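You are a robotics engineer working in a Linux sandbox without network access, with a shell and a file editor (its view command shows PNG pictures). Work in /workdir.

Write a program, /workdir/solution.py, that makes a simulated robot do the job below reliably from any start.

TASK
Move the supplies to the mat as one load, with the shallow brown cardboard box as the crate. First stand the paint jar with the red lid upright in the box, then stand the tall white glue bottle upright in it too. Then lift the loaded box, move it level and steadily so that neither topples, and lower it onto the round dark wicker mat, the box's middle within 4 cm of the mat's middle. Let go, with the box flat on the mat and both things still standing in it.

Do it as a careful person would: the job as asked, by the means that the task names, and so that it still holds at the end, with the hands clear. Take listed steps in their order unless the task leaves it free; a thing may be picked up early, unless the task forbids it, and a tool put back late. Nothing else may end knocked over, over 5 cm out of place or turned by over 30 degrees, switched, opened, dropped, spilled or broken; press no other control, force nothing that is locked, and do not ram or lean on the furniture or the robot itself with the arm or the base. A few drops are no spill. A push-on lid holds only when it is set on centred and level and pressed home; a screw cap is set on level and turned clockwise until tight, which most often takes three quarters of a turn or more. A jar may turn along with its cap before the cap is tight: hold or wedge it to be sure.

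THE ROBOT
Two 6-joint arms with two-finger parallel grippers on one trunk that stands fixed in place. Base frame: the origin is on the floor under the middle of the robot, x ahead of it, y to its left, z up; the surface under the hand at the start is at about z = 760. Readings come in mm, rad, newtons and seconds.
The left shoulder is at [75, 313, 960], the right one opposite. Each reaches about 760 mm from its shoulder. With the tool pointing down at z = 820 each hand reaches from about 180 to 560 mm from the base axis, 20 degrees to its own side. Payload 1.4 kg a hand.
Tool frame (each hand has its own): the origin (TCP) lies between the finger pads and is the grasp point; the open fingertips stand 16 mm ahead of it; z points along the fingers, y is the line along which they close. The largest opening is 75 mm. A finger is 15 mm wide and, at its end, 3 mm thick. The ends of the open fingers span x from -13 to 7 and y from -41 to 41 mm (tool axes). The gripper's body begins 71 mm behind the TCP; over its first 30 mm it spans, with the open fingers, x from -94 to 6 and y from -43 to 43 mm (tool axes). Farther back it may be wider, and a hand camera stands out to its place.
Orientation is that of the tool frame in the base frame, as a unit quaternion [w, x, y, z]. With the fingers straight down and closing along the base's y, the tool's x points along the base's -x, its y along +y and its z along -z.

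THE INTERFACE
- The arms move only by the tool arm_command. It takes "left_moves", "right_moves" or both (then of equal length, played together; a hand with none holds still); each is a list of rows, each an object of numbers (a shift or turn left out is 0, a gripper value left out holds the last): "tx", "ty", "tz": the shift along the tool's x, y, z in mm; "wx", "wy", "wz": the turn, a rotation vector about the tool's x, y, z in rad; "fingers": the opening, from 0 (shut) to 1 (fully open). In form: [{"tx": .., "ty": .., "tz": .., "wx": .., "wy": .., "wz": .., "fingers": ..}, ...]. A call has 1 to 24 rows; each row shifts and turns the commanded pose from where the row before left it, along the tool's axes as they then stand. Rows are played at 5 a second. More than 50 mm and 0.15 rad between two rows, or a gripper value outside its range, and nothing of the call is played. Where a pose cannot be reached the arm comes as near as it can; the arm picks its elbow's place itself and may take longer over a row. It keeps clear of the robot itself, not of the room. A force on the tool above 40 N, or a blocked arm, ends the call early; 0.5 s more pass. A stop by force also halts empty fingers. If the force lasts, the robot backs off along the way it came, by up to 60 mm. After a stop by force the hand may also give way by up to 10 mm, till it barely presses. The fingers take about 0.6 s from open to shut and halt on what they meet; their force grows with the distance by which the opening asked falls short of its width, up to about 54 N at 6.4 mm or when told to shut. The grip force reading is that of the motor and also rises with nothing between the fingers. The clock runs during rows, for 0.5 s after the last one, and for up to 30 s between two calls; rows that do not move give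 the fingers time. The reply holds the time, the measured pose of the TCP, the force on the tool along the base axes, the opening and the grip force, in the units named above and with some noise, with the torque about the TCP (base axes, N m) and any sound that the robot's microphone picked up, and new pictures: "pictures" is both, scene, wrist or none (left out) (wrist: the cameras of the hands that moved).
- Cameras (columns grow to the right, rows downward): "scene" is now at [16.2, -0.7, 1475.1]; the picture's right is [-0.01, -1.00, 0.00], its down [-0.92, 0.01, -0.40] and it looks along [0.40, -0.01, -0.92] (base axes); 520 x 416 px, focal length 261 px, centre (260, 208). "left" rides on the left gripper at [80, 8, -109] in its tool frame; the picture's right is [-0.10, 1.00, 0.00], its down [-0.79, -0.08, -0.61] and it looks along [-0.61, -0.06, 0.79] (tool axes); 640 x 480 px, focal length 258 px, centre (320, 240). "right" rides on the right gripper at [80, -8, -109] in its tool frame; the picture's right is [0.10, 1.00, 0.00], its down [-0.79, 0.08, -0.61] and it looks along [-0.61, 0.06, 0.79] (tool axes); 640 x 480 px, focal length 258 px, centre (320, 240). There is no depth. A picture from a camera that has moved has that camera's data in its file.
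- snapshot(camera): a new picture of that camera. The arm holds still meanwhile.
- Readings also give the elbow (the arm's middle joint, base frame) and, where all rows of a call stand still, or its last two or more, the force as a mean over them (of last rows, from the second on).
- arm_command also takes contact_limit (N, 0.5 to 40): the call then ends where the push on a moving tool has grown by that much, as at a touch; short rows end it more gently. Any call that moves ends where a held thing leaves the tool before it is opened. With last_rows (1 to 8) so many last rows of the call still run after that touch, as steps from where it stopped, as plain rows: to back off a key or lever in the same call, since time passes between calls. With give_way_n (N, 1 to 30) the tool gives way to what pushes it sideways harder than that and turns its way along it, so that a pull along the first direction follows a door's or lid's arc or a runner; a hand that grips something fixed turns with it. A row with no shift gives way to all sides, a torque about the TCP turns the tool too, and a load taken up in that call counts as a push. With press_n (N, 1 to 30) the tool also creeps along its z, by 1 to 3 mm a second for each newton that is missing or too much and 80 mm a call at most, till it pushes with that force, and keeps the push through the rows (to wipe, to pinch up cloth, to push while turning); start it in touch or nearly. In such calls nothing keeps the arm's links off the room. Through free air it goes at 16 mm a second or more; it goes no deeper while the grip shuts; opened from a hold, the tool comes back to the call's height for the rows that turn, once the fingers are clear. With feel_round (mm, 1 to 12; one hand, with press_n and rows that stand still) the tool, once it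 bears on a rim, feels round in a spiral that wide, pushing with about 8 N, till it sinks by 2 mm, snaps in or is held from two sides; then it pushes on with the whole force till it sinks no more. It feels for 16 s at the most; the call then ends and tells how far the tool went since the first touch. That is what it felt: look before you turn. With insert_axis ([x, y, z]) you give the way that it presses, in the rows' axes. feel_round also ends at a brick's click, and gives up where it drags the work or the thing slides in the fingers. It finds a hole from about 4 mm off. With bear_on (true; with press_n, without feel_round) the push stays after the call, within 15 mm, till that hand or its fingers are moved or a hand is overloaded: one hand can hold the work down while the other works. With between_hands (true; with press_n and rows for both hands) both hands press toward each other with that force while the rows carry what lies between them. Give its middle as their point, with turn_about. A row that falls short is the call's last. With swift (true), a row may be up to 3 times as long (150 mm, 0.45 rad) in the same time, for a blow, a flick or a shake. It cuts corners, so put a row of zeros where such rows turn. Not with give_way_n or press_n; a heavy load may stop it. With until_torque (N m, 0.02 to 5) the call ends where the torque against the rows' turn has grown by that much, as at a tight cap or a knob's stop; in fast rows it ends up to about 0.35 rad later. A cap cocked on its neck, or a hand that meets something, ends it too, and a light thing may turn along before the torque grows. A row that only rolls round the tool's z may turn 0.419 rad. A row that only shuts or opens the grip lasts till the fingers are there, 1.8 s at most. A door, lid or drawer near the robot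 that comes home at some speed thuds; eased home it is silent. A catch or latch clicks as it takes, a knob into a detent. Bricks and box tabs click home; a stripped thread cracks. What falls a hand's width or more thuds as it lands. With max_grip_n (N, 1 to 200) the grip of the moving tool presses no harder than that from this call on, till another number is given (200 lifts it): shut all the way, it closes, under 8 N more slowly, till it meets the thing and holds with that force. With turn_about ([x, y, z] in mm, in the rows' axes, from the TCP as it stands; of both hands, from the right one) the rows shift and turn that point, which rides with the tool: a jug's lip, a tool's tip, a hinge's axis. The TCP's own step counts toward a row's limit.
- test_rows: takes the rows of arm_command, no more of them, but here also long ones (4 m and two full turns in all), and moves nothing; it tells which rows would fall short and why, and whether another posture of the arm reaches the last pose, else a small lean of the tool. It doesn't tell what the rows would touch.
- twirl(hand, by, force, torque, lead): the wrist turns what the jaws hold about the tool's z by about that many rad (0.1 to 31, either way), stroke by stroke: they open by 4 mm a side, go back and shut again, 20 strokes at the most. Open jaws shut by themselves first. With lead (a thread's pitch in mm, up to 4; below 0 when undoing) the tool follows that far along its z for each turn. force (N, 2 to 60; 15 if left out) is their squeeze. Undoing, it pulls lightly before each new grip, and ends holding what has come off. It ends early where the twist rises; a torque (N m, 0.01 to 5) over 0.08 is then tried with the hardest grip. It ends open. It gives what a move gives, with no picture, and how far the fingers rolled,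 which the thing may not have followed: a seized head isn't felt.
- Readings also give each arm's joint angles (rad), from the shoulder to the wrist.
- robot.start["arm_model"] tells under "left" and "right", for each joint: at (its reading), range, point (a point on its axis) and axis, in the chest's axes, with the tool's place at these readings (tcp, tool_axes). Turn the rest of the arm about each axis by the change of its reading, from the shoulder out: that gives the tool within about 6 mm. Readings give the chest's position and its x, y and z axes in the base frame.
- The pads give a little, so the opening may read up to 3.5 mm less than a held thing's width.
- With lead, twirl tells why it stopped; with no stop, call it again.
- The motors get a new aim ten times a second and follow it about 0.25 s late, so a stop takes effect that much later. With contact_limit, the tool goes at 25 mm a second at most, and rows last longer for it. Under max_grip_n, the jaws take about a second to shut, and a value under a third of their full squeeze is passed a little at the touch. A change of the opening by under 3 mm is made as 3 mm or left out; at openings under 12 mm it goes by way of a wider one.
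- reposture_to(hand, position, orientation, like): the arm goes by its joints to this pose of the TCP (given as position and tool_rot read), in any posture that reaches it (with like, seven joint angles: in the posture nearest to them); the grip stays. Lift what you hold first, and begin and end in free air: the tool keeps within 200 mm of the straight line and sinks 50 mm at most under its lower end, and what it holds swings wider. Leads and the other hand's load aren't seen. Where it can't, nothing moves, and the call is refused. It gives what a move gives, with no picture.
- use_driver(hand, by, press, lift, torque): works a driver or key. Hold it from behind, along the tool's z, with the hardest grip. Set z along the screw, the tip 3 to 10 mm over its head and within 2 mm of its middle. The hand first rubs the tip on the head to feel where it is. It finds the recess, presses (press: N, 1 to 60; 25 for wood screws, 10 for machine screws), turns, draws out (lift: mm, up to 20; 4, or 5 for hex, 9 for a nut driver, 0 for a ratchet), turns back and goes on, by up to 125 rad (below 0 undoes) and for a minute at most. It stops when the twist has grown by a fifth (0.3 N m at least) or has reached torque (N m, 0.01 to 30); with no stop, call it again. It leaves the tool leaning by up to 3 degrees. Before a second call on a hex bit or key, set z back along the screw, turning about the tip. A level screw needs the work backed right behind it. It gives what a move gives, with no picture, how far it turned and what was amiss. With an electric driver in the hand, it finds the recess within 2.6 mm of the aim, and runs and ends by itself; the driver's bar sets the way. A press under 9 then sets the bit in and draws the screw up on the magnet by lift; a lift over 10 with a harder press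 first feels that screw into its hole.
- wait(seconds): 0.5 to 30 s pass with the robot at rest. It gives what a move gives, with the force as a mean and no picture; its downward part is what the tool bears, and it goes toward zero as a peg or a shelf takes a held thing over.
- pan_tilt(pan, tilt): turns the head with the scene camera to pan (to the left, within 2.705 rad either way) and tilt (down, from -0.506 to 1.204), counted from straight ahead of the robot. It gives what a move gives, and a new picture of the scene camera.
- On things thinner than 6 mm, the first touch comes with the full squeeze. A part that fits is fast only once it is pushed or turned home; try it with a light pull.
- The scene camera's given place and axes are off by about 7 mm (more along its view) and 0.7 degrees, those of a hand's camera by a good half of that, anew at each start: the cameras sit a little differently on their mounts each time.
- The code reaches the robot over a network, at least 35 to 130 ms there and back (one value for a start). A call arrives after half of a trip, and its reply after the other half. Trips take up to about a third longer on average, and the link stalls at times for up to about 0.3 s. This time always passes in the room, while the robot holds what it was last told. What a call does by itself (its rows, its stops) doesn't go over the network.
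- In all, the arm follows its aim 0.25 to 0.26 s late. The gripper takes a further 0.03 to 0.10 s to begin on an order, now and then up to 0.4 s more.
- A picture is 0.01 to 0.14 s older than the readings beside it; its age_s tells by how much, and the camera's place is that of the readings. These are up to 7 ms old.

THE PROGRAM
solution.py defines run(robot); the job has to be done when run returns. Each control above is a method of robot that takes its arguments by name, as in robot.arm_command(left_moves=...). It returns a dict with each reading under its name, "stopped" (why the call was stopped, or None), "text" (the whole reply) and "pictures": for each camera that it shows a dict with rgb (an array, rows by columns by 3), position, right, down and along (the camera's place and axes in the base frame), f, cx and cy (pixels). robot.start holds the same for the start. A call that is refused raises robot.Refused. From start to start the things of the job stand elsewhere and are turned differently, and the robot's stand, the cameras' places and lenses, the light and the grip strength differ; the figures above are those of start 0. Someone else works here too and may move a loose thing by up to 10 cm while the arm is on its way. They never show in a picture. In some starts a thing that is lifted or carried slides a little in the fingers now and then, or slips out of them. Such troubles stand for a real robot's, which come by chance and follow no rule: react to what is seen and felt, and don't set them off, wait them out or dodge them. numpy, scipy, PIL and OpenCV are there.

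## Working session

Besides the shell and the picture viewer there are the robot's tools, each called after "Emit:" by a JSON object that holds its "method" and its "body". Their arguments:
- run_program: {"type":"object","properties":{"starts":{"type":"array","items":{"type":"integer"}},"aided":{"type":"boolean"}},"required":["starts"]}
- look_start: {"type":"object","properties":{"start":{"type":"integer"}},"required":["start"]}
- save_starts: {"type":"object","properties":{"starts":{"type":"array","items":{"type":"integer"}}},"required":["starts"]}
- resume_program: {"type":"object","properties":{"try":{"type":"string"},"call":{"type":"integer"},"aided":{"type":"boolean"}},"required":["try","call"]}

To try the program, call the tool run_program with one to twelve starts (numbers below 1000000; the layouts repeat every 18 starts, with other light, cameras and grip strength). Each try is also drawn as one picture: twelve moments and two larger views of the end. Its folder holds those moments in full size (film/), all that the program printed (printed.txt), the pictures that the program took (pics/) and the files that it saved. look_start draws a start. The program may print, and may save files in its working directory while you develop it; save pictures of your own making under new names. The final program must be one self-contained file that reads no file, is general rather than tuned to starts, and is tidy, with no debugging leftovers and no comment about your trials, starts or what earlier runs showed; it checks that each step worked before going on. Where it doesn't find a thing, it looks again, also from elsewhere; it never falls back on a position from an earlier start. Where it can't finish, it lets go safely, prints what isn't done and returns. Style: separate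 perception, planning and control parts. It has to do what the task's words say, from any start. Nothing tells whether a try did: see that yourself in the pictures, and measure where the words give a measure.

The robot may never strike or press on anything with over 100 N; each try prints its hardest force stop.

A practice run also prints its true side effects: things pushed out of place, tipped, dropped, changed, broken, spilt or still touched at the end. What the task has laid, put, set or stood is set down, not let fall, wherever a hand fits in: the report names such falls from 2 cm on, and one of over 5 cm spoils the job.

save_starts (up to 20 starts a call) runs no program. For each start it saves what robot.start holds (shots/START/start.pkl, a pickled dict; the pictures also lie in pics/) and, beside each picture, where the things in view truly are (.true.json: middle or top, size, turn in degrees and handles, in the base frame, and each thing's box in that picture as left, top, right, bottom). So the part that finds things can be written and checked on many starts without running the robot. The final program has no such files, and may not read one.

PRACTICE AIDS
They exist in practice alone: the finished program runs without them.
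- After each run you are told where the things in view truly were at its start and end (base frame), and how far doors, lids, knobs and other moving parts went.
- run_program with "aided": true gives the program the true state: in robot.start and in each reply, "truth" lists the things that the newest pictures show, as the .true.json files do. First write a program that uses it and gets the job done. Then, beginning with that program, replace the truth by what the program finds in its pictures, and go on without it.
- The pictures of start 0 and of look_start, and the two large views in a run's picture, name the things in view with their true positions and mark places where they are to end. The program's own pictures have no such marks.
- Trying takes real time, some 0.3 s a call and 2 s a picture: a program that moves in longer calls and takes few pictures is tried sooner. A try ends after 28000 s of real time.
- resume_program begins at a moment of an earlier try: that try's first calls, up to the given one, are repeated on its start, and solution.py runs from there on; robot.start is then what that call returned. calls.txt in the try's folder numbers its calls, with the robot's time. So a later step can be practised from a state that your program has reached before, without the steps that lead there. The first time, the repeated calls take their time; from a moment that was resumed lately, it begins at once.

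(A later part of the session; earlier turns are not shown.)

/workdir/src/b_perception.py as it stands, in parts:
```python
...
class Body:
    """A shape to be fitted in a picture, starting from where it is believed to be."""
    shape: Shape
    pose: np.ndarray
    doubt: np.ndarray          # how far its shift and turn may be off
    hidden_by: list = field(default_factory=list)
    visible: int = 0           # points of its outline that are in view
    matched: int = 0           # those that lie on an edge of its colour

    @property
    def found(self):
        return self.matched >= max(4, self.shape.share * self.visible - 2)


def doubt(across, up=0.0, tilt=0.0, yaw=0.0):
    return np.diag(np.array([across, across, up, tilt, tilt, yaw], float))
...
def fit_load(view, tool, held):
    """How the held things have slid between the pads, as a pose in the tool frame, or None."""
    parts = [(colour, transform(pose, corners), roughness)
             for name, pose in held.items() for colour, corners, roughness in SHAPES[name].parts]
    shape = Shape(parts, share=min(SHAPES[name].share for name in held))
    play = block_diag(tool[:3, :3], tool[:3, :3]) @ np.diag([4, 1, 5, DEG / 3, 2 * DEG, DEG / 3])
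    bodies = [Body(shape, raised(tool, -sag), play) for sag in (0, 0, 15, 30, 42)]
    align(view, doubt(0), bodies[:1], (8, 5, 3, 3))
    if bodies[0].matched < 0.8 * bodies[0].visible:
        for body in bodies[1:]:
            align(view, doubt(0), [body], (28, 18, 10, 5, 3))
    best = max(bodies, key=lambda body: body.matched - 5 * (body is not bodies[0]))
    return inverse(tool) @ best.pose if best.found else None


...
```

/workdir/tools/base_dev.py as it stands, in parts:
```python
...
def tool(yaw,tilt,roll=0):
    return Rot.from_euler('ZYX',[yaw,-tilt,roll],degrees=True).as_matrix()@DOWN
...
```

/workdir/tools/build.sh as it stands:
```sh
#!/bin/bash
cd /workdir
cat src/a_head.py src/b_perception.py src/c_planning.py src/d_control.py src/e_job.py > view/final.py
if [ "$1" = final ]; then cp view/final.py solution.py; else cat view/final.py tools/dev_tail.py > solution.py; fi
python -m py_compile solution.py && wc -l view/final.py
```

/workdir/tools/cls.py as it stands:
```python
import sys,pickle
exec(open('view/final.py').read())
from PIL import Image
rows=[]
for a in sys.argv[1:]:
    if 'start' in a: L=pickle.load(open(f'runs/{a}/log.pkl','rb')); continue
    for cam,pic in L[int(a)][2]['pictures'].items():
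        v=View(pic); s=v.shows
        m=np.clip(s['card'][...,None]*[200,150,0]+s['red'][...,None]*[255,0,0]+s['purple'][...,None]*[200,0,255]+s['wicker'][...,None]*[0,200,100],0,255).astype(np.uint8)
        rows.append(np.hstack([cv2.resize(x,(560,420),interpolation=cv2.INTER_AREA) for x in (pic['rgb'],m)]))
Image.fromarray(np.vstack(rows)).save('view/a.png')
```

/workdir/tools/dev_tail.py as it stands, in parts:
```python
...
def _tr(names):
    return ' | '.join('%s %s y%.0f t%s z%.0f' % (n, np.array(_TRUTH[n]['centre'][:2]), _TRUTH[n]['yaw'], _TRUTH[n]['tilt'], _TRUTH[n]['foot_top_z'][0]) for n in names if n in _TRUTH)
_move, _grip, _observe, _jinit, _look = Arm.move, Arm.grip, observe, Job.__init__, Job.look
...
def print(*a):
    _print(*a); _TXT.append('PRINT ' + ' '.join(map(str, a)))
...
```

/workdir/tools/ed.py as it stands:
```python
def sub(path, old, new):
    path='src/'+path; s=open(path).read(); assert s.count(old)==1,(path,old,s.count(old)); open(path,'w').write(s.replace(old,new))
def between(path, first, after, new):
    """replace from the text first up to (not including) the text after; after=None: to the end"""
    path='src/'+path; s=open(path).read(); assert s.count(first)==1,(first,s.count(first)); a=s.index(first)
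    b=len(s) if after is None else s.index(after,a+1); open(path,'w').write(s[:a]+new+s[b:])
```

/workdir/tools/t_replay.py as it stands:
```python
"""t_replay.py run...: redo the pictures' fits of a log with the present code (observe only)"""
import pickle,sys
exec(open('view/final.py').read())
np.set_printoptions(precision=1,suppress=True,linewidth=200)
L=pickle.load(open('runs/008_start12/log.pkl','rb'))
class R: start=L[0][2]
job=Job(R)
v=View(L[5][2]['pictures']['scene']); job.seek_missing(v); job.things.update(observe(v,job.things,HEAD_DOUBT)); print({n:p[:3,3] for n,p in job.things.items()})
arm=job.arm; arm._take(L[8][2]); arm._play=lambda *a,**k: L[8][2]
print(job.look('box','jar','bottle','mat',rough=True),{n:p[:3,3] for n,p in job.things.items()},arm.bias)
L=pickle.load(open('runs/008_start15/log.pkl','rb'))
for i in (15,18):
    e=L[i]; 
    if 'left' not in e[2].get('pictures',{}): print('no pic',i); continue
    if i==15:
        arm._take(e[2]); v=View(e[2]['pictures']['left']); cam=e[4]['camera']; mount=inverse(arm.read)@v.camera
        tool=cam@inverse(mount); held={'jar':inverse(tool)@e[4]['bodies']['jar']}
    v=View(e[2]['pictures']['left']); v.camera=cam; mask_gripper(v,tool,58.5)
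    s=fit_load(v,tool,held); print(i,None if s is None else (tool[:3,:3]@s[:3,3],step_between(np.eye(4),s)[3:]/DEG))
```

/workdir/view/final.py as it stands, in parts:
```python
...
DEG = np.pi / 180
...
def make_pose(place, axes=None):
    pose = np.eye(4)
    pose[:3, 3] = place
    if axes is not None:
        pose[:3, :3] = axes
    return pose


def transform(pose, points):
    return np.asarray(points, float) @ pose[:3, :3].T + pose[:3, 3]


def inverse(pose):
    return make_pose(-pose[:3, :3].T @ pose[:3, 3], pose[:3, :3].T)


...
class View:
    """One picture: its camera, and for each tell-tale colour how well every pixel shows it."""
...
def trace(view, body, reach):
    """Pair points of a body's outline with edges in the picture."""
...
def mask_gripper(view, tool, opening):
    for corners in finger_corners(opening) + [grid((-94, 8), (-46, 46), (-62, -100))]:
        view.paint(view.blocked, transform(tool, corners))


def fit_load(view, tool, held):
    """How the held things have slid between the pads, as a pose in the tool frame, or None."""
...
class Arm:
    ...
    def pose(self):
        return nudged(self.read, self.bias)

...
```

Emit:
{"method": "run_program", "body": {"starts": [8,10,12,15,20,21,22,23,24,25,26,27], "aided": true}}

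```text
start 8: the program ran to its end; ended at 207 s after 106 calls; force stops 0; side effects: none; picture: runs/012_start8/film.png
truly, at the start (base frame, mm): barn red paint jar middle [412.0, 253.0, 794.0], turned -79.0 degrees; gift box top [440.0, 110.0, 764.0], turned 0.0 degrees; glue bottle middle [490.0, 408.0, 847.0], turned 36.0 degrees; gift box middle [440.0, 110.0, 790.0], turned 0.0 degrees; wicker mat middle [490.0, -200.0, 764.0], turned -90.0 degrees; blank plaque middle [635.0, 230.0, 766.0], turned -86.0 degrees; rough plaque middle [630.0, 430.0, 766.0], turned -95.0 degrees; wood offcut middle [645.0, 93.0, 764.0], turned -50.0 degrees
truly, at the end (base frame, mm): barn red paint jar middle [433.0, -209.0, 806.0], turned 174.0 degrees; gift box top [485.0, -198.0, 772.0], turned -1.0 degrees; glue bottle middle [522.0, -188.0, 859.0], turned -4.0 degrees; gift box middle [485.0, -198.0, 798.0], turned -1.0 degrees; wicker mat middle [490.0, -200.0, 764.0], turned -90.0 degrees
truly, parts that move: loaded glue stick slides from 0 (shut) to 126 (open) mm: 0 at the start, 0 to 0 on the way, 0 at the end; glue gun trigger turns from 0 (shut) to 17 (open) degrees: -0 at the start, -0 to -0 on the way, -0 at the end
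Done: the box is on the mat, and the jar and the bottle stand in it.

start 10: the program ran to its end; ended at 198 s after 106 calls; force stops 0; side effects: none; picture: runs/012_start10/film.png
truly, at the start (base frame, mm): barn red paint jar middle [373.0, 259.0, 794.0], turned 44.0 degrees; gift box top [440.0, 110.0, 764.0], turned 0.0 degrees; glue bottle middle [325.0, 395.0, 847.0], turned -170.0 degrees; gift box middle [440.0, 110.0, 790.0], turned 0.0 degrees; wicker mat middle [490.0, -200.0, 764.0], turned -90.0 degrees; blank plaque middle [635.0, 230.0, 766.0], turned -86.0 degrees; rough plaque middle [630.0, 430.0, 766.0], turned -95.0 degrees
truly, at the end (base frame, mm): barn red paint jar middle [420.0, -206.0, 806.0], turned 33.0 degrees; gift box top [481.0, -200.0, 772.0], turned -1.0 degrees; glue bottle middle [520.0, -186.0, 859.0], turned 145.0 degrees; gift box middle [481.0, -200.0, 798.0], turned -1.0 degrees; wicker mat middle [490.0, -200.0, 764.0], turned -90.0 degrees
truly, parts that move: loaded glue stick slides from 0 (shut) to 126 (open) mm: 0 at the start, 0 to 0 on the way, 0 at the end; glue gun trigger turns from 0 (shut) to 17 (open) degrees: -0 at the start, -0 to -0 on the way, -0 at the end
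Done: the box is on the mat, and the jar and the bottle stand in it.

start 12: the program ran to its end; ended at 186 s after 98 calls; force stops 0; side effects: none; picture: runs/012_start12/film.png
truly, at the start (base frame, mm): barn red paint jar middle [412.0, 358.0, 794.0], turned -51.0 degrees; gift box top [490.0, 110.0, 764.0], turned 0.0 degrees; glue bottle middle [463.0, 456.0, 847.0], turned -144.0 degrees; gift box middle [490.0, 110.0, 790.0], turned 0.0 degrees; wicker mat middle [540.0, -200.0, 764.0], turned -90.0 degrees; blank plaque middle [685.0, 230.0, 766.0], turned -86.0 degrees
truly, at the end (base frame, mm): barn red paint jar middle [472.0, -206.0, 806.0], turned -93.0 degrees; gift box top [530.0, -198.0, 772.0], turned -1.0 degrees; glue bottle middle [567.0, -185.0, 859.0], turned 170.0 degrees; gift box middle [530.0, -198.0, 798.0], turned -1.0 degrees; wicker mat middle [540.0, -200.0, 764.0], turned -90.0 degrees
truly, parts that move: loaded glue stick slides from 0 (shut) to 126 (open) mm: 0 at the start, 0 to 0 on the way, 0 at the end; glue gun trigger turns from 0 (shut) to 17 (open) degrees: -0 at the start, -0 to -0 on the way, -0 at the end
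Done: the box is on the mat, and the jar and the bottle stand in it.

start 15: the program ran to its end; ended at 188 s after 100 calls; force stops 0; side effects: none; picture: runs/012_start15/film.png
truly, at the start (base frame, mm): barn red paint jar middle [299.0, 176.0, 794.0], turned 99.0 degrees; gift box top [390.0, 10.0, 764.0], turned 0.0 degrees; glue bottle middle [415.0, 244.0, 847.0], turned -57.0 degrees; gift box middle [390.0, 10.0, 790.0], turned 0.0 degrees; wicker mat middle [440.0, -300.0, 764.0], turned -90.0 degrees; blank plaque middle [585.0, 130.0, 766.0], turned -86.0 degrees; rough plaque middle [580.0, 330.0, 766.0], turned -95.0 degrees; wood offcut middle [595.0, -7.0, 764.0], turned -50.0 degrees; foam brush middle [716.0, 145.0, 766.0], turned 82.0 degrees; sanding block middle [705.0, 350.0, 775.0], turned -82.0 degrees
truly, at the end (base frame, mm): barn red paint jar middle [368.0, -300.0, 806.0], turned 81.0 degrees; gift box top [432.0, -297.0, 772.0], turned -2.0 degrees; glue bottle middle [471.0, -287.0, 859.0], turned -88.0 degrees; gift box middle [432.0, -297.0, 798.0], turned -2.0 degrees; wicker mat middle [440.0, -300.0, 764.0], turned -90.0 degrees
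truly, parts that move: loaded glue stick slides from 0 (shut) to 126 (open) mm: 0 at the start, 0 to 0 on the way, 0 at the end; glue gun trigger turns from 0 (shut) to 17 (open) degrees: -0 at the start, -0 to -0 on the way, -0 at the end
Done: the box is on the mat, and the jar and the bottle stand in it.

start 20: the program ran to its end; ended at 206 s after 107 calls; force stops 0; side effects: none; picture: runs/012_start20/film.png
truly, at the start (base frame, mm): barn red paint jar middle [381.0, 218.0, 794.0], turned -1.0 degrees; gift box top [440.0, 60.0, 764.0], turned 0.0 degrees; glue bottle middle [396.0, 374.0, 847.0], turned -125.0 degrees; gift box middle [440.0, 60.0, 790.0], turned 0.0 degrees; wicker mat middle [490.0, -250.0, 764.0], turned -90.0 degrees; blank plaque middle [635.0, 180.0, 766.0], turned -86.0 degrees; rough plaque middle [630.0, 380.0, 766.0], turned -95.0 degrees
truly, at the end (base frame, mm): barn red paint jar middle [420.0, -253.0, 806.0], turned 35.0 degrees; gift box top [485.0, -246.0, 772.0], turned -1.0 degrees; glue bottle middle [522.0, -234.0, 859.0], turned -168.0 degrees; gift box middle [485.0, -246.0, 798.0], turned -1.0 degrees; wicker mat middle [490.0, -250.0, 764.0], turned -90.0 degrees
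truly, parts that move: loaded glue stick slides from 0 (shut) to 126 (open) mm: 0 at the start, 0 to 0 on the way, 0 at the end; glue gun trigger turns from 0 (shut) to 17 (open) degrees: -0 at the start, -0 to -0 on the way, -0 at the end
Done: the box is on the mat, and the jar and the bottle stand in it.

start 21: the program ran to its end; ended at 189 s after 99 calls; force stops 0; side effects: none; picture: runs/012_start21/film.png
truly, at the start (base frame, mm): barn red paint jar middle [339.0, 217.0, 794.0], turned 11.0 degrees; gift box top [390.0, 60.0, 764.0], turned 0.0 degrees; glue bottle middle [411.0, 412.0, 847.0], turned -71.0 degrees; gift box middle [390.0, 60.0, 790.0], turned 0.0 degrees; wicker mat middle [440.0, -250.0, 764.0], turned -90.0 degrees; wood offcut middle [595.0, 43.0, 764.0], turned -50.0 degrees; blank plaque middle [585.0, 180.0, 766.0], turned -86.0 degrees; rough plaque middle [580.0, 380.0, 766.0], turned -95.0 degrees
truly, at the end (base frame, mm): barn red paint jar middle [379.0, -255.0, 806.0], turned -18.0 degrees; gift box top [440.0, -245.0, 772.0], turned -1.0 degrees; glue bottle middle [480.0, -231.0, 859.0], turned -124.0 degrees; gift box middle [440.0, -245.0, 798.0], turned -1.0 degrees; wicker mat middle [440.0, -250.0, 764.0], turned -90.0 degrees
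truly, parts that move: loaded glue stick slides from 0 (shut) to 126 (open) mm: 0 at the start, 0 to 0 on the way, 0 at the end; glue gun trigger turns from 0 (shut) to 17 (open) degrees: -0 at the start, -0 to -0 on the way, -0 at the end
Done: the box is on the mat, and the jar and the bottle stand in it.

start 22: the program ran to its end; ended at 210 s after 115 calls; force stops 0; side effects: none; picture: runs/012_start22/film.png
truly, at the start (base frame, mm): barn red paint jar middle [316.0, 252.0, 794.0], turned 10.0 degrees; gift box top [440.0, 10.0, 764.0], turned 0.0 degrees; glue bottle middle [452.0, 352.0, 847.0], turned 114.0 degrees; gift box middle [440.0, 10.0, 790.0], turned 0.0 degrees; wicker mat middle [490.0, -300.0, 764.0], turned -90.0 degrees; blank plaque middle [635.0, 130.0, 766.0], turned -86.0 degrees; rough plaque middle [630.0, 330.0, 766.0], turned -95.0 degrees
truly, at the end (base frame, mm): barn red paint jar middle [420.0, -304.0, 806.0], turned -6.0 degrees; gift box top [482.0, -299.0, 772.0], turned 0.0 degrees; glue bottle middle [520.0, -288.0, 859.0], turned 71.0 degrees; gift box middle [482.0, -299.0, 798.0], turned 0.0 degrees; wicker mat middle [490.0, -300.0, 764.0], turned -90.0 degrees
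truly, parts that move: loaded glue stick slides from 0 (shut) to 126 (open) mm: 0 at the start, 0 to 0 on the way, 0 at the end; glue gun trigger turns from 0 (shut) to 17 (open) degrees: -0 at the start, -0 to -0 on the way, -0 at the end
Done: the box is on the mat, and the jar and the bottle stand in it.

start 23: the program ran to its end; ended at 202 s after 112 calls; force stops 0; side effects: none; picture: runs/012_start23/film.png
truly, at the start (base frame, mm): barn red paint jar middle [399.0, 185.0, 794.0], turned 125.0 degrees; gift box top [490.0, 10.0, 764.0], turned 0.0 degrees; glue bottle middle [452.0, 303.0, 847.0], turned -68.0 degrees; gift box middle [490.0, 10.0, 790.0], turned 0.0 degrees; wicker mat middle [540.0, -300.0, 764.0], turned -90.0 degrees; blank plaque middle [685.0, 130.0, 766.0], turned -86.0 degrees
truly, at the end (base frame, mm): barn red paint jar middle [475.0, -307.0, 806.0], turned 104.0 degrees; gift box top [535.0, -299.0, 772.0], turned -1.0 degrees; glue bottle middle [576.0, -285.0, 859.0], turned -96.0 degrees; gift box middle [535.0, -299.0, 798.0], turned -1.0 degrees; wicker mat middle [540.0, -300.0, 764.0], turned -90.0 degrees
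truly, parts that move: loaded glue stick slides from 0 (shut) to 126 (open) mm: 0 at the start, 0 to 0 on the way, 0 at the end; glue gun trigger turns from 0 (shut) to 17 (open) degrees: -0 at the start, -0 to -0 on the way, -0 at the end
Done: the box is on the mat, and the jar and the bottle stand in it.

start 24: the program ran to its end; ended at 195 s after 109 calls; force stops 0; side effects: none; picture: runs/012_start24/film.png
truly, at the start (base frame, mm): barn red paint jar middle [412.0, 222.0, 794.0], turned 65.0 degrees; gift box top [440.0, 10.0, 764.0], turned 0.0 degrees; glue bottle middle [506.0, 174.0, 847.0], turned 40.0 degrees; gift box middle [440.0, 10.0, 790.0], turned 0.0 degrees; wicker mat middle [490.0, -300.0, 764.0], turned -90.0 degrees
truly, at the end (base frame, mm): barn red paint jar middle [434.0, -312.0, 806.0], turned 34.0 degrees; gift box top [488.0, -299.0, 772.0], turned -1.0 degrees; glue bottle middle [527.0, -286.0, 859.0], turned 21.0 degrees; gift box middle [488.0, -299.0, 798.0], turned -1.0 degrees; wicker mat middle [490.0, -300.0, 764.0], turned -90.0 degrees
truly, parts that move: loaded glue stick slides from 0 (shut) to 126 (open) mm: 0 at the start, 0 to 0 on the way, 0 at the end; glue gun trigger turns from 0 (shut) to 17 (open) degrees: -0 at the start, -0 to -0 on the way, -0 at the end
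Done: the box is on the mat, and the jar and the bottle stand in it.

start 25: the program ran to its end; ended at 249 s after 135 calls; force stops 0; side effects: none; picture: runs/012_start25/film.png
truly, at the start (base frame, mm): barn red paint jar middle [536.0, 254.0, 794.0], turned -39.0 degrees; gift box top [490.0, 60.0, 764.0], turned 0.0 degrees; glue bottle middle [498.0, 359.0, 847.0], turned 20.0 degrees; gift box middle [490.0, 60.0, 790.0], turned 0.0 degrees; wicker mat middle [540.0, -250.0, 764.0], turned -90.0 degrees
truly, at the end (base frame, mm): barn red paint jar middle [470.0, -254.0, 806.0], turned -113.0 degrees; gift box top [535.0, -250.0, 772.0], turned -1.0 degrees; glue bottle middle [576.0, -240.0, 859.0], turned -19.0 degrees; gift box middle [535.0, -250.0, 798.0], turned -1.0 degrees; wicker mat middle [540.0, -250.0, 764.0], turned -90.0 degrees
truly, parts that move: loaded glue stick slides from 0 (shut) to 126 (open) mm: 0 at the start, 0 to 0 on the way, 0 at the end; glue gun trigger turns from 0 (shut) to 17 (open) degrees: -0 at the start, -0 to -0 on the way, -0 at the end
Setback: stopped in row 6 (left hand): the held thing left the tool
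Done: the box is on the mat, and the jar and the bottle stand in it.

start 26: the program ran to its end; ended at 199 s after 106 calls; force stops 0; side effects: none; picture: runs/012_start26/film.png
truly, at the start (base frame, mm): barn red paint jar middle [412.0, 253.0, 794.0], turned -79.0 degrees; gift box top [440.0, 110.0, 764.0], turned 0.0 degrees; glue bottle middle [490.0, 408.0, 847.0], turned 35.0 degrees; gift box middle [440.0, 110.0, 790.0], turned 0.0 degrees; wicker mat middle [490.0, -200.0, 764.0], turned -90.0 degrees; wood offcut middle [645.0, 93.0, 764.0], turned -50.0 degrees; blank plaque middle [635.0, 230.0, 766.0], turned -86.0 degrees
truly, at the end (base frame, mm): barn red paint jar middle [424.0, -205.0, 806.0], turned -116.0 degrees; gift box top [485.0, -199.0, 772.0], turned -1.0 degrees; glue bottle middle [525.0, -189.0, 859.0], turned -2.0 degrees; gift box middle [485.0, -199.0, 798.0], turned -1.0 degrees; wicker mat middle [490.0, -200.0, 764.0], turned -90.0 degrees
truly, parts that move: loaded glue stick slides from 0 (shut) to 126 (open) mm: 0 at the start, 0 to 0 on the way, 0 at the end; glue gun trigger turns from 0 (shut) to 17 (open) degrees: -0 at the start, -0 to -0 on the way, -0 at the end
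Done: the box is on the mat, and the jar and the bottle stand in it.

start 27: the program ran to its end; ended at 237 s after 125 calls; force stops 0; side effects: none; picture: runs/012_start27/film.png
truly, at the start (base frame, mm): barn red paint jar middle [339.0, 250.0, 794.0], turned 101.0 degrees; gift box top [420.0, 105.0, 764.0], turned 177.0 degrees; glue bottle middle [497.0, 376.0, 847.0], turned -33.0 degrees; gift box middle [420.0, 105.0, 790.0], turned 177.0 degrees; wicker mat middle [490.0, -200.0, 764.0], turned -90.0 degrees; blank plaque middle [635.0, 230.0, 766.0], turned -86.0 degrees; wood offcut middle [645.0, 93.0, 764.0], turned -50.0 degrees; rough plaque middle [630.0, 430.0, 766.0], turned -95.0 degrees
truly, at the end (base frame, mm): barn red paint jar middle [425.0, -201.0, 806.0], turned 6.0 degrees; gift box top [489.0, -200.0, 772.0], turned 175.0 degrees; glue bottle middle [526.0, -190.0, 859.0], turned -70.0 degrees; gift box middle [489.0, -200.0, 798.0], turned 175.0 degrees; wicker mat middle [490.0, -200.0, 764.0], turned -90.0 degrees
truly, parts that move: loaded glue stick slides from 0 (shut) to 126 (open) mm: 0 at the start, 0 to 0 on the way, 0 at the end; glue gun trigger turns from 0 (shut) to 17 (open) degrees: -0 at the start, -0 to -0 on the way, -0 at the end
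Setback: the jar has slid down to the fingertips
Done: the box is on the mat, and the jar and the bottle stand in it.
```

```bash
cd /workdir && cat > tools/sumup.sh <<'EOF'
#!/bin/bash
# sumup.sh NNN : carry tilt, retries in the fits, slides
for d in /workdir/runs/$1_start*; do
 echo -n "${d##*start}: carry "; grep -E " r bring" $d/trace.txt | grep -oE " t[0-9]+ z[0-9]+" | tr -d '\n' | sed 's/ t/ /g; s/ z7/@/g; s/ z8/@+/g'
 echo -n " | refits $(grep -c 'see\*' $d/trace.txt) setbacks $(grep -c 'PRINT Setback' $d/trace.txt)"; echo
done
EOF
chmod +x tools/sumup.sh; tools/sumup.sh 012; grep -B14 -A12 "PRINT Setback" runs/012_start27/trace.txt | grep -v bias | cut -c1-200;  grep -B8 -A8 "PRINT Setback" runs/012_start25/trace.txt | grep -v bias | cut -c1-200; grep -H "see\*" runs/012*/trace.txt | sed 's/runs.012_start//; s/.trace.txt//' | cut -c1-240
```

```text
10: carry  2@60 3@73 2@85 2@85 3@86 3@86 3@85 4@78 0@68 | refits 0 setbacks 0
12: carry  2@62 2@76 1@85 1@86 1@88 1@90 2@84 1@68 | refits 1 setbacks 0
15: carry  1@61 1@80 1@89 1@89 1@88 5@80 4@68 0@68 | refits 1 setbacks 0
20: carry  1@60 1@78 1@90 1@89 1@92 1@96 1@80 0@68 | refits 1 setbacks 0
21: carry  2@60 2@76 2@86 2@85 2@87 2@90 2@77 0@68 | refits 0 setbacks 0
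22: carry  2@60 2@79 2@83 2@84 1@89 2@84 2@75 0@68 | refits 2 setbacks 0
23: carry  1@60 2@75 2@87 2@85 4@85 2@87 5@78 1@74 0@68 | refits 0 setbacks 0
24: carry  1@60 2@70 2@81 2@84 2@88 2@86 2@74 0@68 | refits 0 setbacks 0
25: carry  1@60 2@74 2@82 2@82 3@86 3@86 4@88 3@73 0@68 | refits 1 setbacks 1
26: carry  1@60 2@74 2@85 2@87 2@87 2@86 2@78 0@68 | refits 1 setbacks 0
27: carry  1@60 2@72 1@88 1@85 1@88 1@90 2@93 1@78 0@68 | refits 0 setbacks 1
8: carry  2@60 3@69 2@82 2@87 2@87 2@86 2@85 3@75 0@68 | refits 1 setbacks 0
  8  22.2 l reach_for to [ 336.  259. 1015.] err [-0.9  0.7 -2. ] [ 0.   0.2 -0.1] w 75.0/0 b0 
  9       see mat 39/39 [-4.  7.  0.]; box 100/128 [-2.  7.  0.]; jar 57/57 [-2.  9.  0.]
 10  25.8 l reach_for to [337. 259. 863.] err [1.9 0.8 1.9] [ 0.2 -0.1 -0.1] w 75.0/0 b0 
 11       see box 96/108 [-3.  7.  0.]; jar 64/77 [-3.  8.  0.]
 12  28.8 l reach_for to [336. 258. 812.] err [-0.7  0.  -1.5] [ 0.  -0.1  0. ] w 75.0/0 b0 
 13       see box 39/47 [-3.  7.  0.]; jar 42/76 [-3.  8.  0.]
 14  31.4 l grip (0, 40) w 58.3/37 jar [339. 250.] y101 t0 z760 | bottle [497. 376.] y-33 t0 z760 | box [420. 105.] y177 t0 z760
          slide [19.4  0.6 28.2] [ 0.  -2.1 -0. ]
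          held [-3.  8.  0.] lean [0. 0.]
PRINT Setback: the jar has slid down to the fingertips
 17  34.7 l touch_down to [336. 259. 804.] err [0.  0.1 5.7] [0. 0. 0.] w 58.3/37 b0 jar [339. 250.] y101 t0 z760
 19  37.1 l grip (75.0,) w 75.0/0 jar [339. 250.] y101 t0 z760 | bottle [497. 376.] y-33 t0 z760 | box [420. 105.] y177 t0 z760
 20  39.0 l open_up   to [336. 258. 870.] err [-0.6  0.7 -2. ] [-0.2  0.1  0.1] w 75.0/0 b0 
 21  41.0 l rise      to [ 335.  259. 1015.] err [-0.5 -1.5  0.8] [ 0.  -0.  -0.2] w 75.0/0 b0 
 23  48.0 l park      to [ 200.  600. 1015.] err [ 0.4 -0.3  1.2] [0.1 0.1 0. ] w 75.0/0 b0 
 24       see mat 83/85 [-5.  6.  0.]; box 67/68 [-2.  7.  0.]; jar 15/17 [-2.  9.  0.]; bottle 10/11 [ 1. 10.  0.]
 25  51.0 l grip (75.0,) w 75.0/0 jar [339. 250.] y101 t0 z760 | bottle [497. 376.] y-33 t0 z760 | box [420. 105.] y177 t0 z760
 26  55.1 l overlook  to [ 270.  157. 1015.] err [2.1 1.6 2.7] [-0.5 -0.4  0.4] w 75.0/0 b0 
 27       see mat 113/114 [-4.  7.  0.]; box 148/160 [-3.  7.  0.]; jar 43/43 [-2.  8.  0.]; bottle 4/4 [ 1. 10.  0.]
 28  59.1 l reach_for to [ 337.  258. 1015.] err [-0.1 -2.   0.6] [ 0.2 -0.4 -0.3] w 75.0/0 b0 
 29       see box 80/81 [-3.  7.  0.]; jar 59/59 [-2.  9.  0.]; bottle 22/22 [ 0. 10.  0.]
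 23  41.0 l grip (0, 40) w 58.2/34 jar [536. 254.] y-39 t0 z760 | bottle [498. 359.] y20 t0 z760 | box [490.  60.] y0 t0 z760
          slide [-0.3  0.5  0.5] [ 0.  -0.4 -0. ]
 24       see box 105/106 [-11.  -4.   0.]; bottle 40/41 [-10.  -2.   0.]
          held [-11.  -4.  -1.] lean [-0.1  0.1]
 25  43.2 l bring     to [523. 251. 824.] err [-0.7  0.8 -6.1] [0.2 0.4 0.3] w 58.2/33 b1 jar [535. 256.] y-39 t1 z768
   STOPPED stopped in row 6 (left hand): the held thing left the tool; the commanded pose is now the measured one
 26  46.0 l bring     to [522. 252. 899.] err [3.5 1.1 8.5] [-0.1 -2.   0. ] w 0.0/0 b1 jar [549. 257.] y-41 t0 z760
PRINT Setback: stopped in row 6 (left hand): the held thing left the tool
 29  50.3 l grip (75.0,) w 75.0/0 jar [549. 257.] y-41 t0 z760 | bottle [498. 359.] y20 t0 z760 | box [490.  60.] y0 t0 z760
 30  52.3 l open_up   to [527. 252. 967.] err [0.3 0.4 0.2] [-0.  -0.4 -0. ] w 75.0/0 b0 
 31  53.7 l rise      to [ 527.  252. 1015.] err [-2.  -0.5  0.4] [-0.  -0.5 -0. ] w 75.0/0 b0 
 32  58.2 l park      to [ 200.  600. 1015.] err [ 0.   0.1 -2.9] [-0.4  0.4  0. ] w 75.0/0 b0 
 33       see mat 69/75 [-11.  -2.   0.]; box 59/62 [-13.  -2.   0.]; jar 13/13 [-11.  -3.   0.]; bottle 9/10 [-10.  -3.   0.]
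 34  61.2 l grip (75.0,) w 75.0/0 jar [549. 257.] y-41 t0 z760 | bottle [498. 359.] y20 t0 z760 | box [490.  60.] y0 t0 z760
 35  65.9 l overlook  to [ 381.  127. 1015.] err [-0.8 -1.  -0.1] [0.3 0.2 0.2] w 75.0/0 b0 
 36       see mat 86/88 [-11.  -4.   0.]; box 126/130 [-12.  -5.   0.]; jar 27/27 [-11.  -3.   0.]; bottle 28/28 [-10.  -0.   0.]
12: 19       see*** box 128/129 [-21. -17.   0.]; bottle 24/25 [-19. -14.   0.] FIRST {'mat': (2, 10), 'box': (129, 130), 'bottle': (23, 25)}
15: 37       see* mat 30/30 [-3.  8.  0.]; box 104/110 [-2.  6.  0.]; jar 14/17 [-1.  8.  0.]; bottle 37/39 [1. 6. 0.] FIRST {'mat': (24, 33), 'box': (25, 112), 'jar': (2, 25), 'bottle': (2, 37)}
20: 12       see*** mat 38/39 [4. 4. 0.]; box 161/165 [2. 1. 0.]; jar 46/46 [1. 2. 0.] FIRST {'mat': (38, 38), 'box': (160, 173), 'jar': (0, 77), 'bottle': (0, 0)}
22: 12       see*** mat 31/32 [-6.  4.  0.]; box 98/101 [-7. -2.  0.]; bottle 0/3; jar 57/57 [-10.  -2.   0.] FIRST {'mat': (31, 32), 'box': (100, 114), 'jar': (0, 82), 'bottle': (0, 3)}
22: 43       see* box 60/63 [-7.  0.  0.]; bottle 45/45 [-8.  3.  0.] FIRST {'mat': (0, 0), 'box': (18, 67), 'jar': (0, 0), 'bottle': (0, 42)}
25:107       see*** mat 113/120 [-10.   3.   0.]; box 106/128 [-11.  -3.   0.]; jar 106/110 [-11.  -4.   0.] FIRST {'mat': (113, 121), 'box': (106, 110), 'jar': (107, 110), 'bottle': (0, 9)}
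26: 11       see*** mat 29/29 [15.  3.  0.]; box 134/165 [15. -1.  0.]; jar 71/71 [15.  1.  0.] FIRST {'mat': (29, 29), 'box': (107, 138), 'jar': (0, 79), 'bottle': (0, 0)}
8: 12       see*** mat 32/32 [-5.  2.  0.]; box 104/139 [-3. -1.  0.]; jar 54/60 [-4. -0.  0.] FIRST {'mat': (32, 32), 'box': (82, 136), 'jar': (1, 83), 'bottle': (0, 0)}
```

```bash
cd /workdir && python tools/cls.py 012_start27 15; python - <<'EOF'
import pickle
exec(open('view/final.py').read())
np.set_printoptions(precision=1,suppress=True,linewidth=200)
L=pickle.load(open('runs/012_start27/log.pkl','rb'))
e=L[13]; r=e[2]
T=make_pose(r['left_position'],Rotation.from_quat(r['left_tool_rot'],scalar_first=True).as_matrix())
cam=e[4]['camera']; tool=cam@inverse(inverse(T)@View(r['pictures']['left']).camera); held={'jar':inverse(tool)@e[4]['bodies']['jar']}
v=View(L[15][2]['pictures']['left']); v.camera=cam; mask_gripper(v,tool,58.5)
_a=align
def align(view,d,bodies,re):
    _a(view,d,bodies,re); b=bodies[0]; print(b.matched,b.visible,b.pose[:3,3]-tool[:3,3])
fit_load(v,tool,held)
EOF
```

```text
26 51 [ 0.8 -1.  -0.8]
25 50 [ 0.7 -0.8 -0.7]
26 51 [ 2.1 -4.8 -5.2]
31 79 [ -2.6   8.3 -33.1]
24 80 [ -0.5   3.9 -40.8]
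```

View /workdir/view/a.png

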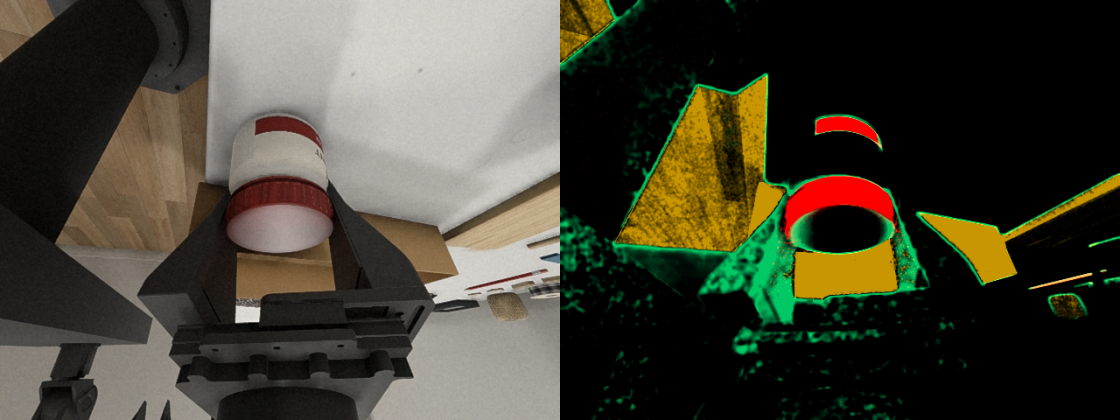

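```bash
cd /workdir && python - <<'EOF'
import sys; sys.path.insert(0,'tools')
from ed import *
P='b_perception.py'
sub(P,'''    @property
    def found(self):''','''    @property
    def agreement(self):
        return self.matched / max(self.visible, 1)

    @property
    def found(self):''')
sub(P,'''    if bodies[0].matched < 0.8 * bodies[0].visible:
''','''    if bodies[0].agreement < 0.8:
''')
sub(P,'''    best = max(bodies, key=lambda body: body.matched - 5 * (body is not bodies[0]))
''','''    best = max(bodies, key=lambda body: body.agreement + 0.12 * (body is bodies[0]))
''')
EOF
tools/build.sh; python tools/t_replay.py | tail -2;  grep -h "slide" runs/012*/trace.txt | tr -d '[]' | awk '{m=sqrt($2*$2+$3*$3+$4*$4); if (m>5 || $6>2.5 || $6<-2.5) print}' ; grep -A30 "r grip (0, 200)" runs/012_start15/trace.txt | grep -v bias | cut -c1-160;
```

```text
1191 view/final.py
15 (array([ 0.8,  0.3, -0.4]), array([-0. , -0.3,  0. ]))
18 (array([ -0.3,   0.5, -36.3]), array([ 0.1,  0.2, -0. ]))
          slide 11.6 -0.1  8.6  0.  -0.1 -0. 
          slide 0.4 0.1 0.3  0.3 -4.  -0.1
          slide 19.4  0.6 28.2  0.  -2.1 -0. 
 75 137.5 r grip (0, 200) w 2.2/59 jar [326.   5.] y83 t0 z764 | bottle [429.  22.] y-86 t0 z764 | box [390.  10.] y0 t0 z760
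          slide [ 0.4 -0.4  0.1] [0.  0.1 0.1]
 76       see mat 144/144 [-4. 12.  0.]
          held [1. 8. 1.] lean [ 0.  -0.4]
 77 141.4 r bring     to [386. -68. 806.] err [ 1.8  2.2 -2.6] [ 0.3  0.1 -0. ] w 2.3/59 b1 box [390.   9.] y0 t1 z761
 78 143.0 r bring     to [386. -68. 826.] err [ 2.5  2.3 -2.9] [ 0.5 -0.4 -0. ] w 2.3/59 b1 box [392.   9.] y-1 t1 z780
          slide [ 1.1 -0.4  0.7] [ 0.7  0.7 -0.1]
 79       see mat 136/137 [-5. 12.  0.]
          held [1. 9. 2.] lean [0.4 0.2]
 80 147.2 r bring     to [ 397. -144.  826.] err [-0.3  0.8  1.6] [ 0.3  0.1 -0.1] w 2.3/59 b1 box [398. -65.] y-1 t1 z789
          slide [ 0.8 -0.5  0.1] [ 0.9  0.3 -0.2]
 81       see mat 66/66 [-5. 11.  0.]
          held [3. 6. 1.] lean [ 0.3 -0.5]
 82 151.3 r bring     to [ 408. -221.  826.] err [-0.1  2.5  0.9] [ 0.4  0.1 -0. ] w 2.3/59 b1 box [ 409. -138.] y-1 t1 z789
          slide [ 1.1 -0.6  0.2] [ 0.7  0.4 -0.1]
 83       see mat 68/68 [-5. 11.  0.]
          held [3. 5. 1.] lean [ 0.3 -0.8]
 84 155.7 r bring     to [ 419. -297.  826.] err [-1.5  0.1  0.2] [0.1 0.1 0.4] w 2.3/59 b1 box [ 420. -216.] y-1 t1 z788
          slide [ 0.7 -0.6  0.2] [ 0.8  0.2 -0.1]
 85       see mat 76/76 [-5. 10.  0.]
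          held [ 2.  5. -1.] lean [ 0.1 -0.6]
 86 159.8 r bring     to [ 430. -374.  826.] err [-0.1 -0.6  1.8] [-0.1 -0.3  0.3] w 2.3/59 b1 box [ 433. -294.] y-1 t5 z780
          slide [ 2.2 -0.7  1. ] [ 0.7 -1.8 -0.1]
 87       see mat 82/82 [-6.  8.  0.]
          held [1. 7. 0.] lean [-0.4 -0.4]
```

```bash
cd /workdir && cat > tools/t_tilt.py <<'EOF'
"""true pitch/roll of the carried box (from the truth) against the believed ones"""
import pickle,sys,glob
exec(open('view/final.py').read())
np.set_printoptions(precision=1,suppress=True,linewidth=200,sign=' ')
N={'gift box':'box','barn red paint jar':'jar','glue bottle':'bottle'}
for d in sys.argv[1:]:
  for f in sorted(glob.glob(f'runs/{d}*/log.pkl')):
    L=pickle.load(open(f,'rb')); out=[]
    for i,e in enumerate(L):
        r=e[2]
        if len(e)>4 and 'right' in r['pictures'] and r['right_gripper_force']>20:
            t={N[x['name']]:x for x in r['truth'] if x['name'] in N and 'centre' in x}
            if len(t)<3: continue
            b=t['box']; ext=b['foot_top_z'][1]-b['foot_top_z'][0]-60
            dx=np.subtract(t['bottle']['centre'],t['jar']['centre'])
            zs=np.array([t['jar']['centre'][2]-b['centre'][2]-8,t['bottle']['centre'][2]-b['centre'][2]-61.5])
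            xy=np.array([np.subtract(t[n]['centre'],b['centre'])[:2] for n in ('jar','bottle')])
            best=min(((((xy@[-p,-q]*DEG-zs)**2).sum()+(280*abs(p)*DEG+170*abs(q)*DEG-ext)**2+(np.hypot(p,q)-b['tilt'])**2*3+.1*(q<0)*q*q*0,p,q) for p in np.arange(-8,8,.2) for q in np.arange(0,6,.2)))
            bel=e[4]['bodies']['box']
            out.append('%d T(%.1f %.1f) B(%.1f %.1f) dz%.0f'%(i,best[1],best[2],*(bel[:2,2]/DEG),transform(bel,[0,0,30])[2]-b['centre'][2]))
    print(f[5:16],' | '.join(out))
EOF
python tools/t_tilt.py 012; python tools/show.py 012_start15 85 87
```

```text
012_start10 80 T(0.0 0.0) B(-0.1 -0.7) dz2 | 83 T(0.0 3.0) B(2.2 1.6) dz2 | 85 T(-2.0 1.4) B(0.2 0.2) dz-0 | 87 T(-2.0 0.8) B(0.2 -0.3) dz-1 | 89 T(-2.6 0.2) B(-0.0 -0.4) dz-2 | 91 T(-2.8 0.2) B(-0.1 -0.4) dz-3 | 93 T(-3.2 0.4) B(-0.5 -0.4) dz-3
012_start12 74 T(0.0 0.0) B(-0.5 -0.8) dz3 | 77 T(0.2 2.0) B(0.4 -0.1) dz6 | 79 T(0.2 1.0) B(0.3 -0.6) dz4 | 81 T(0.8 0.0) B(0.4 -0.7) dz2 | 83 T(0.0 1.0) B(0.2 -0.8) dz-0 | 85 T(0.2 1.0) B(0.3 -0.7) dz-2
012_start15 76 T(0.0 0.0) B(0.0 -0.4) dz1 | 79 T(-0.6 1.0) B(0.4 0.2) dz2 | 81 T(-0.8 0.0) B(0.3 -0.5) dz1 | 83 T(-0.8 0.0) B(0.3 -0.8) dz1 | 85 T(-1.2 0.4) B(0.1 -0.6) dz-1 | 87 T(-4.6 0.2) B(-0.4 -0.4) dz0
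012_start20 83 T(0.0 0.0) B(0.5 0.1) dz-0 | 86 T(-0.6 1.0) B(0.8 0.1) dz3 | 88 T(-0.4 0.8) B(0.5 -0.6) dz1 | 90 T(-0.8 0.0) B(0.2 -0.8) dz-0 | 92 T(-0.8 0.0) B(-0.2 -1.0) dz-2 | 94 T(-1.0 0.0) B(-0.4 -0.8) dz-3
012_start21 75 T(0.0 0.0) B(-0.3 -0.4) dz0 | 78 T(0.8 2.0) B(1.2 0.4) dz3 | 80 T(0.2 2.0) B(0.4 0.6) dz1 | 82 T(0.0 1.8) B(0.3 0.1) dz0 | 84 T(0.0 1.8) B(-0.0 -0.2) dz0 | 86 T(0.0 1.8) B(-0.3 -0.3) dz-0
012_start22 91 T(0.0 0.0) B(-0.0 -0.4) dz2 | 94 T(-0.2 2.0) B(0.5 0.5) dz4 | 96 T(-0.4 2.0) B(0.1 0.2) dz2 | 98 T(-0.8 1.4) B(-0.2 0.1) dz1 | 100 T(-1.0 1.0) B(-0.4 -0.4) dz1 | 102 T(-1.0 1.4) B(-0.2 -0.2) dz1
012_start23 86 T(0.0 0.0) B(0.3 -0.6) dz3 | 89 T(0.2 2.0) B(1.4 1.3) dz2 | 91 T(-1.8 0.8) B(-0.2 -0.1) dz0 | 93 T(-1.8 0.8) B(0.0 -0.1) dz-1 | 95 T(-4.0 0.8) B(-2.8 0.4) dz-1 | 97 T(-1.8 0.0) B(-0.3 -0.1) dz-1 | 99 T(-5.2 0.0) B(-3.8 -0.1) dz-1
012_start24 85 T(0.0 0.0) B(-0.6 -1.0) dz3 | 88 T(1.0 2.0) B(0.7 -0.2) dz7 | 90 T(0.4 2.0) B(0.1 0.4) dz5 | 92 T(0.0 1.8) B(-0.0 -0.3) dz4 | 94 T(-0.6 1.8) B(-0.4 -0.4) dz4 | 96 T(0.0 2.0) B(-0.1 -0.5) dz3
012_start25 109 T(0.0 0.0) B(-0.0 -0.4) dz2 | 112 T(0.2 2.0) B(2.5 0.6) dz2 | 114 T(-2.0 0.8) B(0.4 0.1) dz1 | 116 T(-2.0 1.0) B(0.2 0.3) dz-0 | 118 T(-3.0 0.2) B(-0.6 -0.5) dz-1 | 120 T(-3.0 0.4) B(-0.6 -0.2) dz-3 | 122 T(-3.8 0.4) B(-0.9 -0.0) dz-2
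012_start26 82 T(0.0 0.0) B(0.1 -0.2) dz1 | 85 T(0.8 1.8) B(1.4 0.4) dz4 | 87 T(-1.4 1.4) B(-0.6 0.4) dz3 | 89 T(-0.6 1.8) B(-0.3 -0.0) dz1 | 91 T(-0.8 1.4) B(-0.3 -0.1) dz1 | 93 T(-1.0 1.4) B(-0.4 -0.2) dz1
012_start27 99 T(0.0 0.0) B(-0.1 -0.1) dz1 | 102 T(-0.2 2.0) B(1.5 0.8) dz2 | 104 T(-1.4 0.4) B(0.4 -0.0) dz1 | 106 T(-1.0 1.0) B(0.5 0.3) dz-0 | 108 T(-1.0 0.6) B(0.6 -0.1) dz-1 | 110 T(-1.0 0.4) B(0.5 -0.2) dz-3 | 112 T(-2.0 0.0) B(-0.9 -0.3) dz-3
012_start8/ 80 T(0.0 0.0) B(-0.2 -0.5) dz1 | 83 T(0.6 2.8) B(0.8 0.6) dz6 | 85 T(0.2 2.0) B(0.4 0.3) dz6 | 87 T(-0.8 1.8) B(-0.4 -0.1) dz4 | 89 T(-0.4 1.8) B(0.1 -0.0) dz3 | 91 T(-0.4 1.8) B(0.1 0.1) dz2 | 93 T(-1.2 1.4) B(-0.4 -0.2) dz2
```

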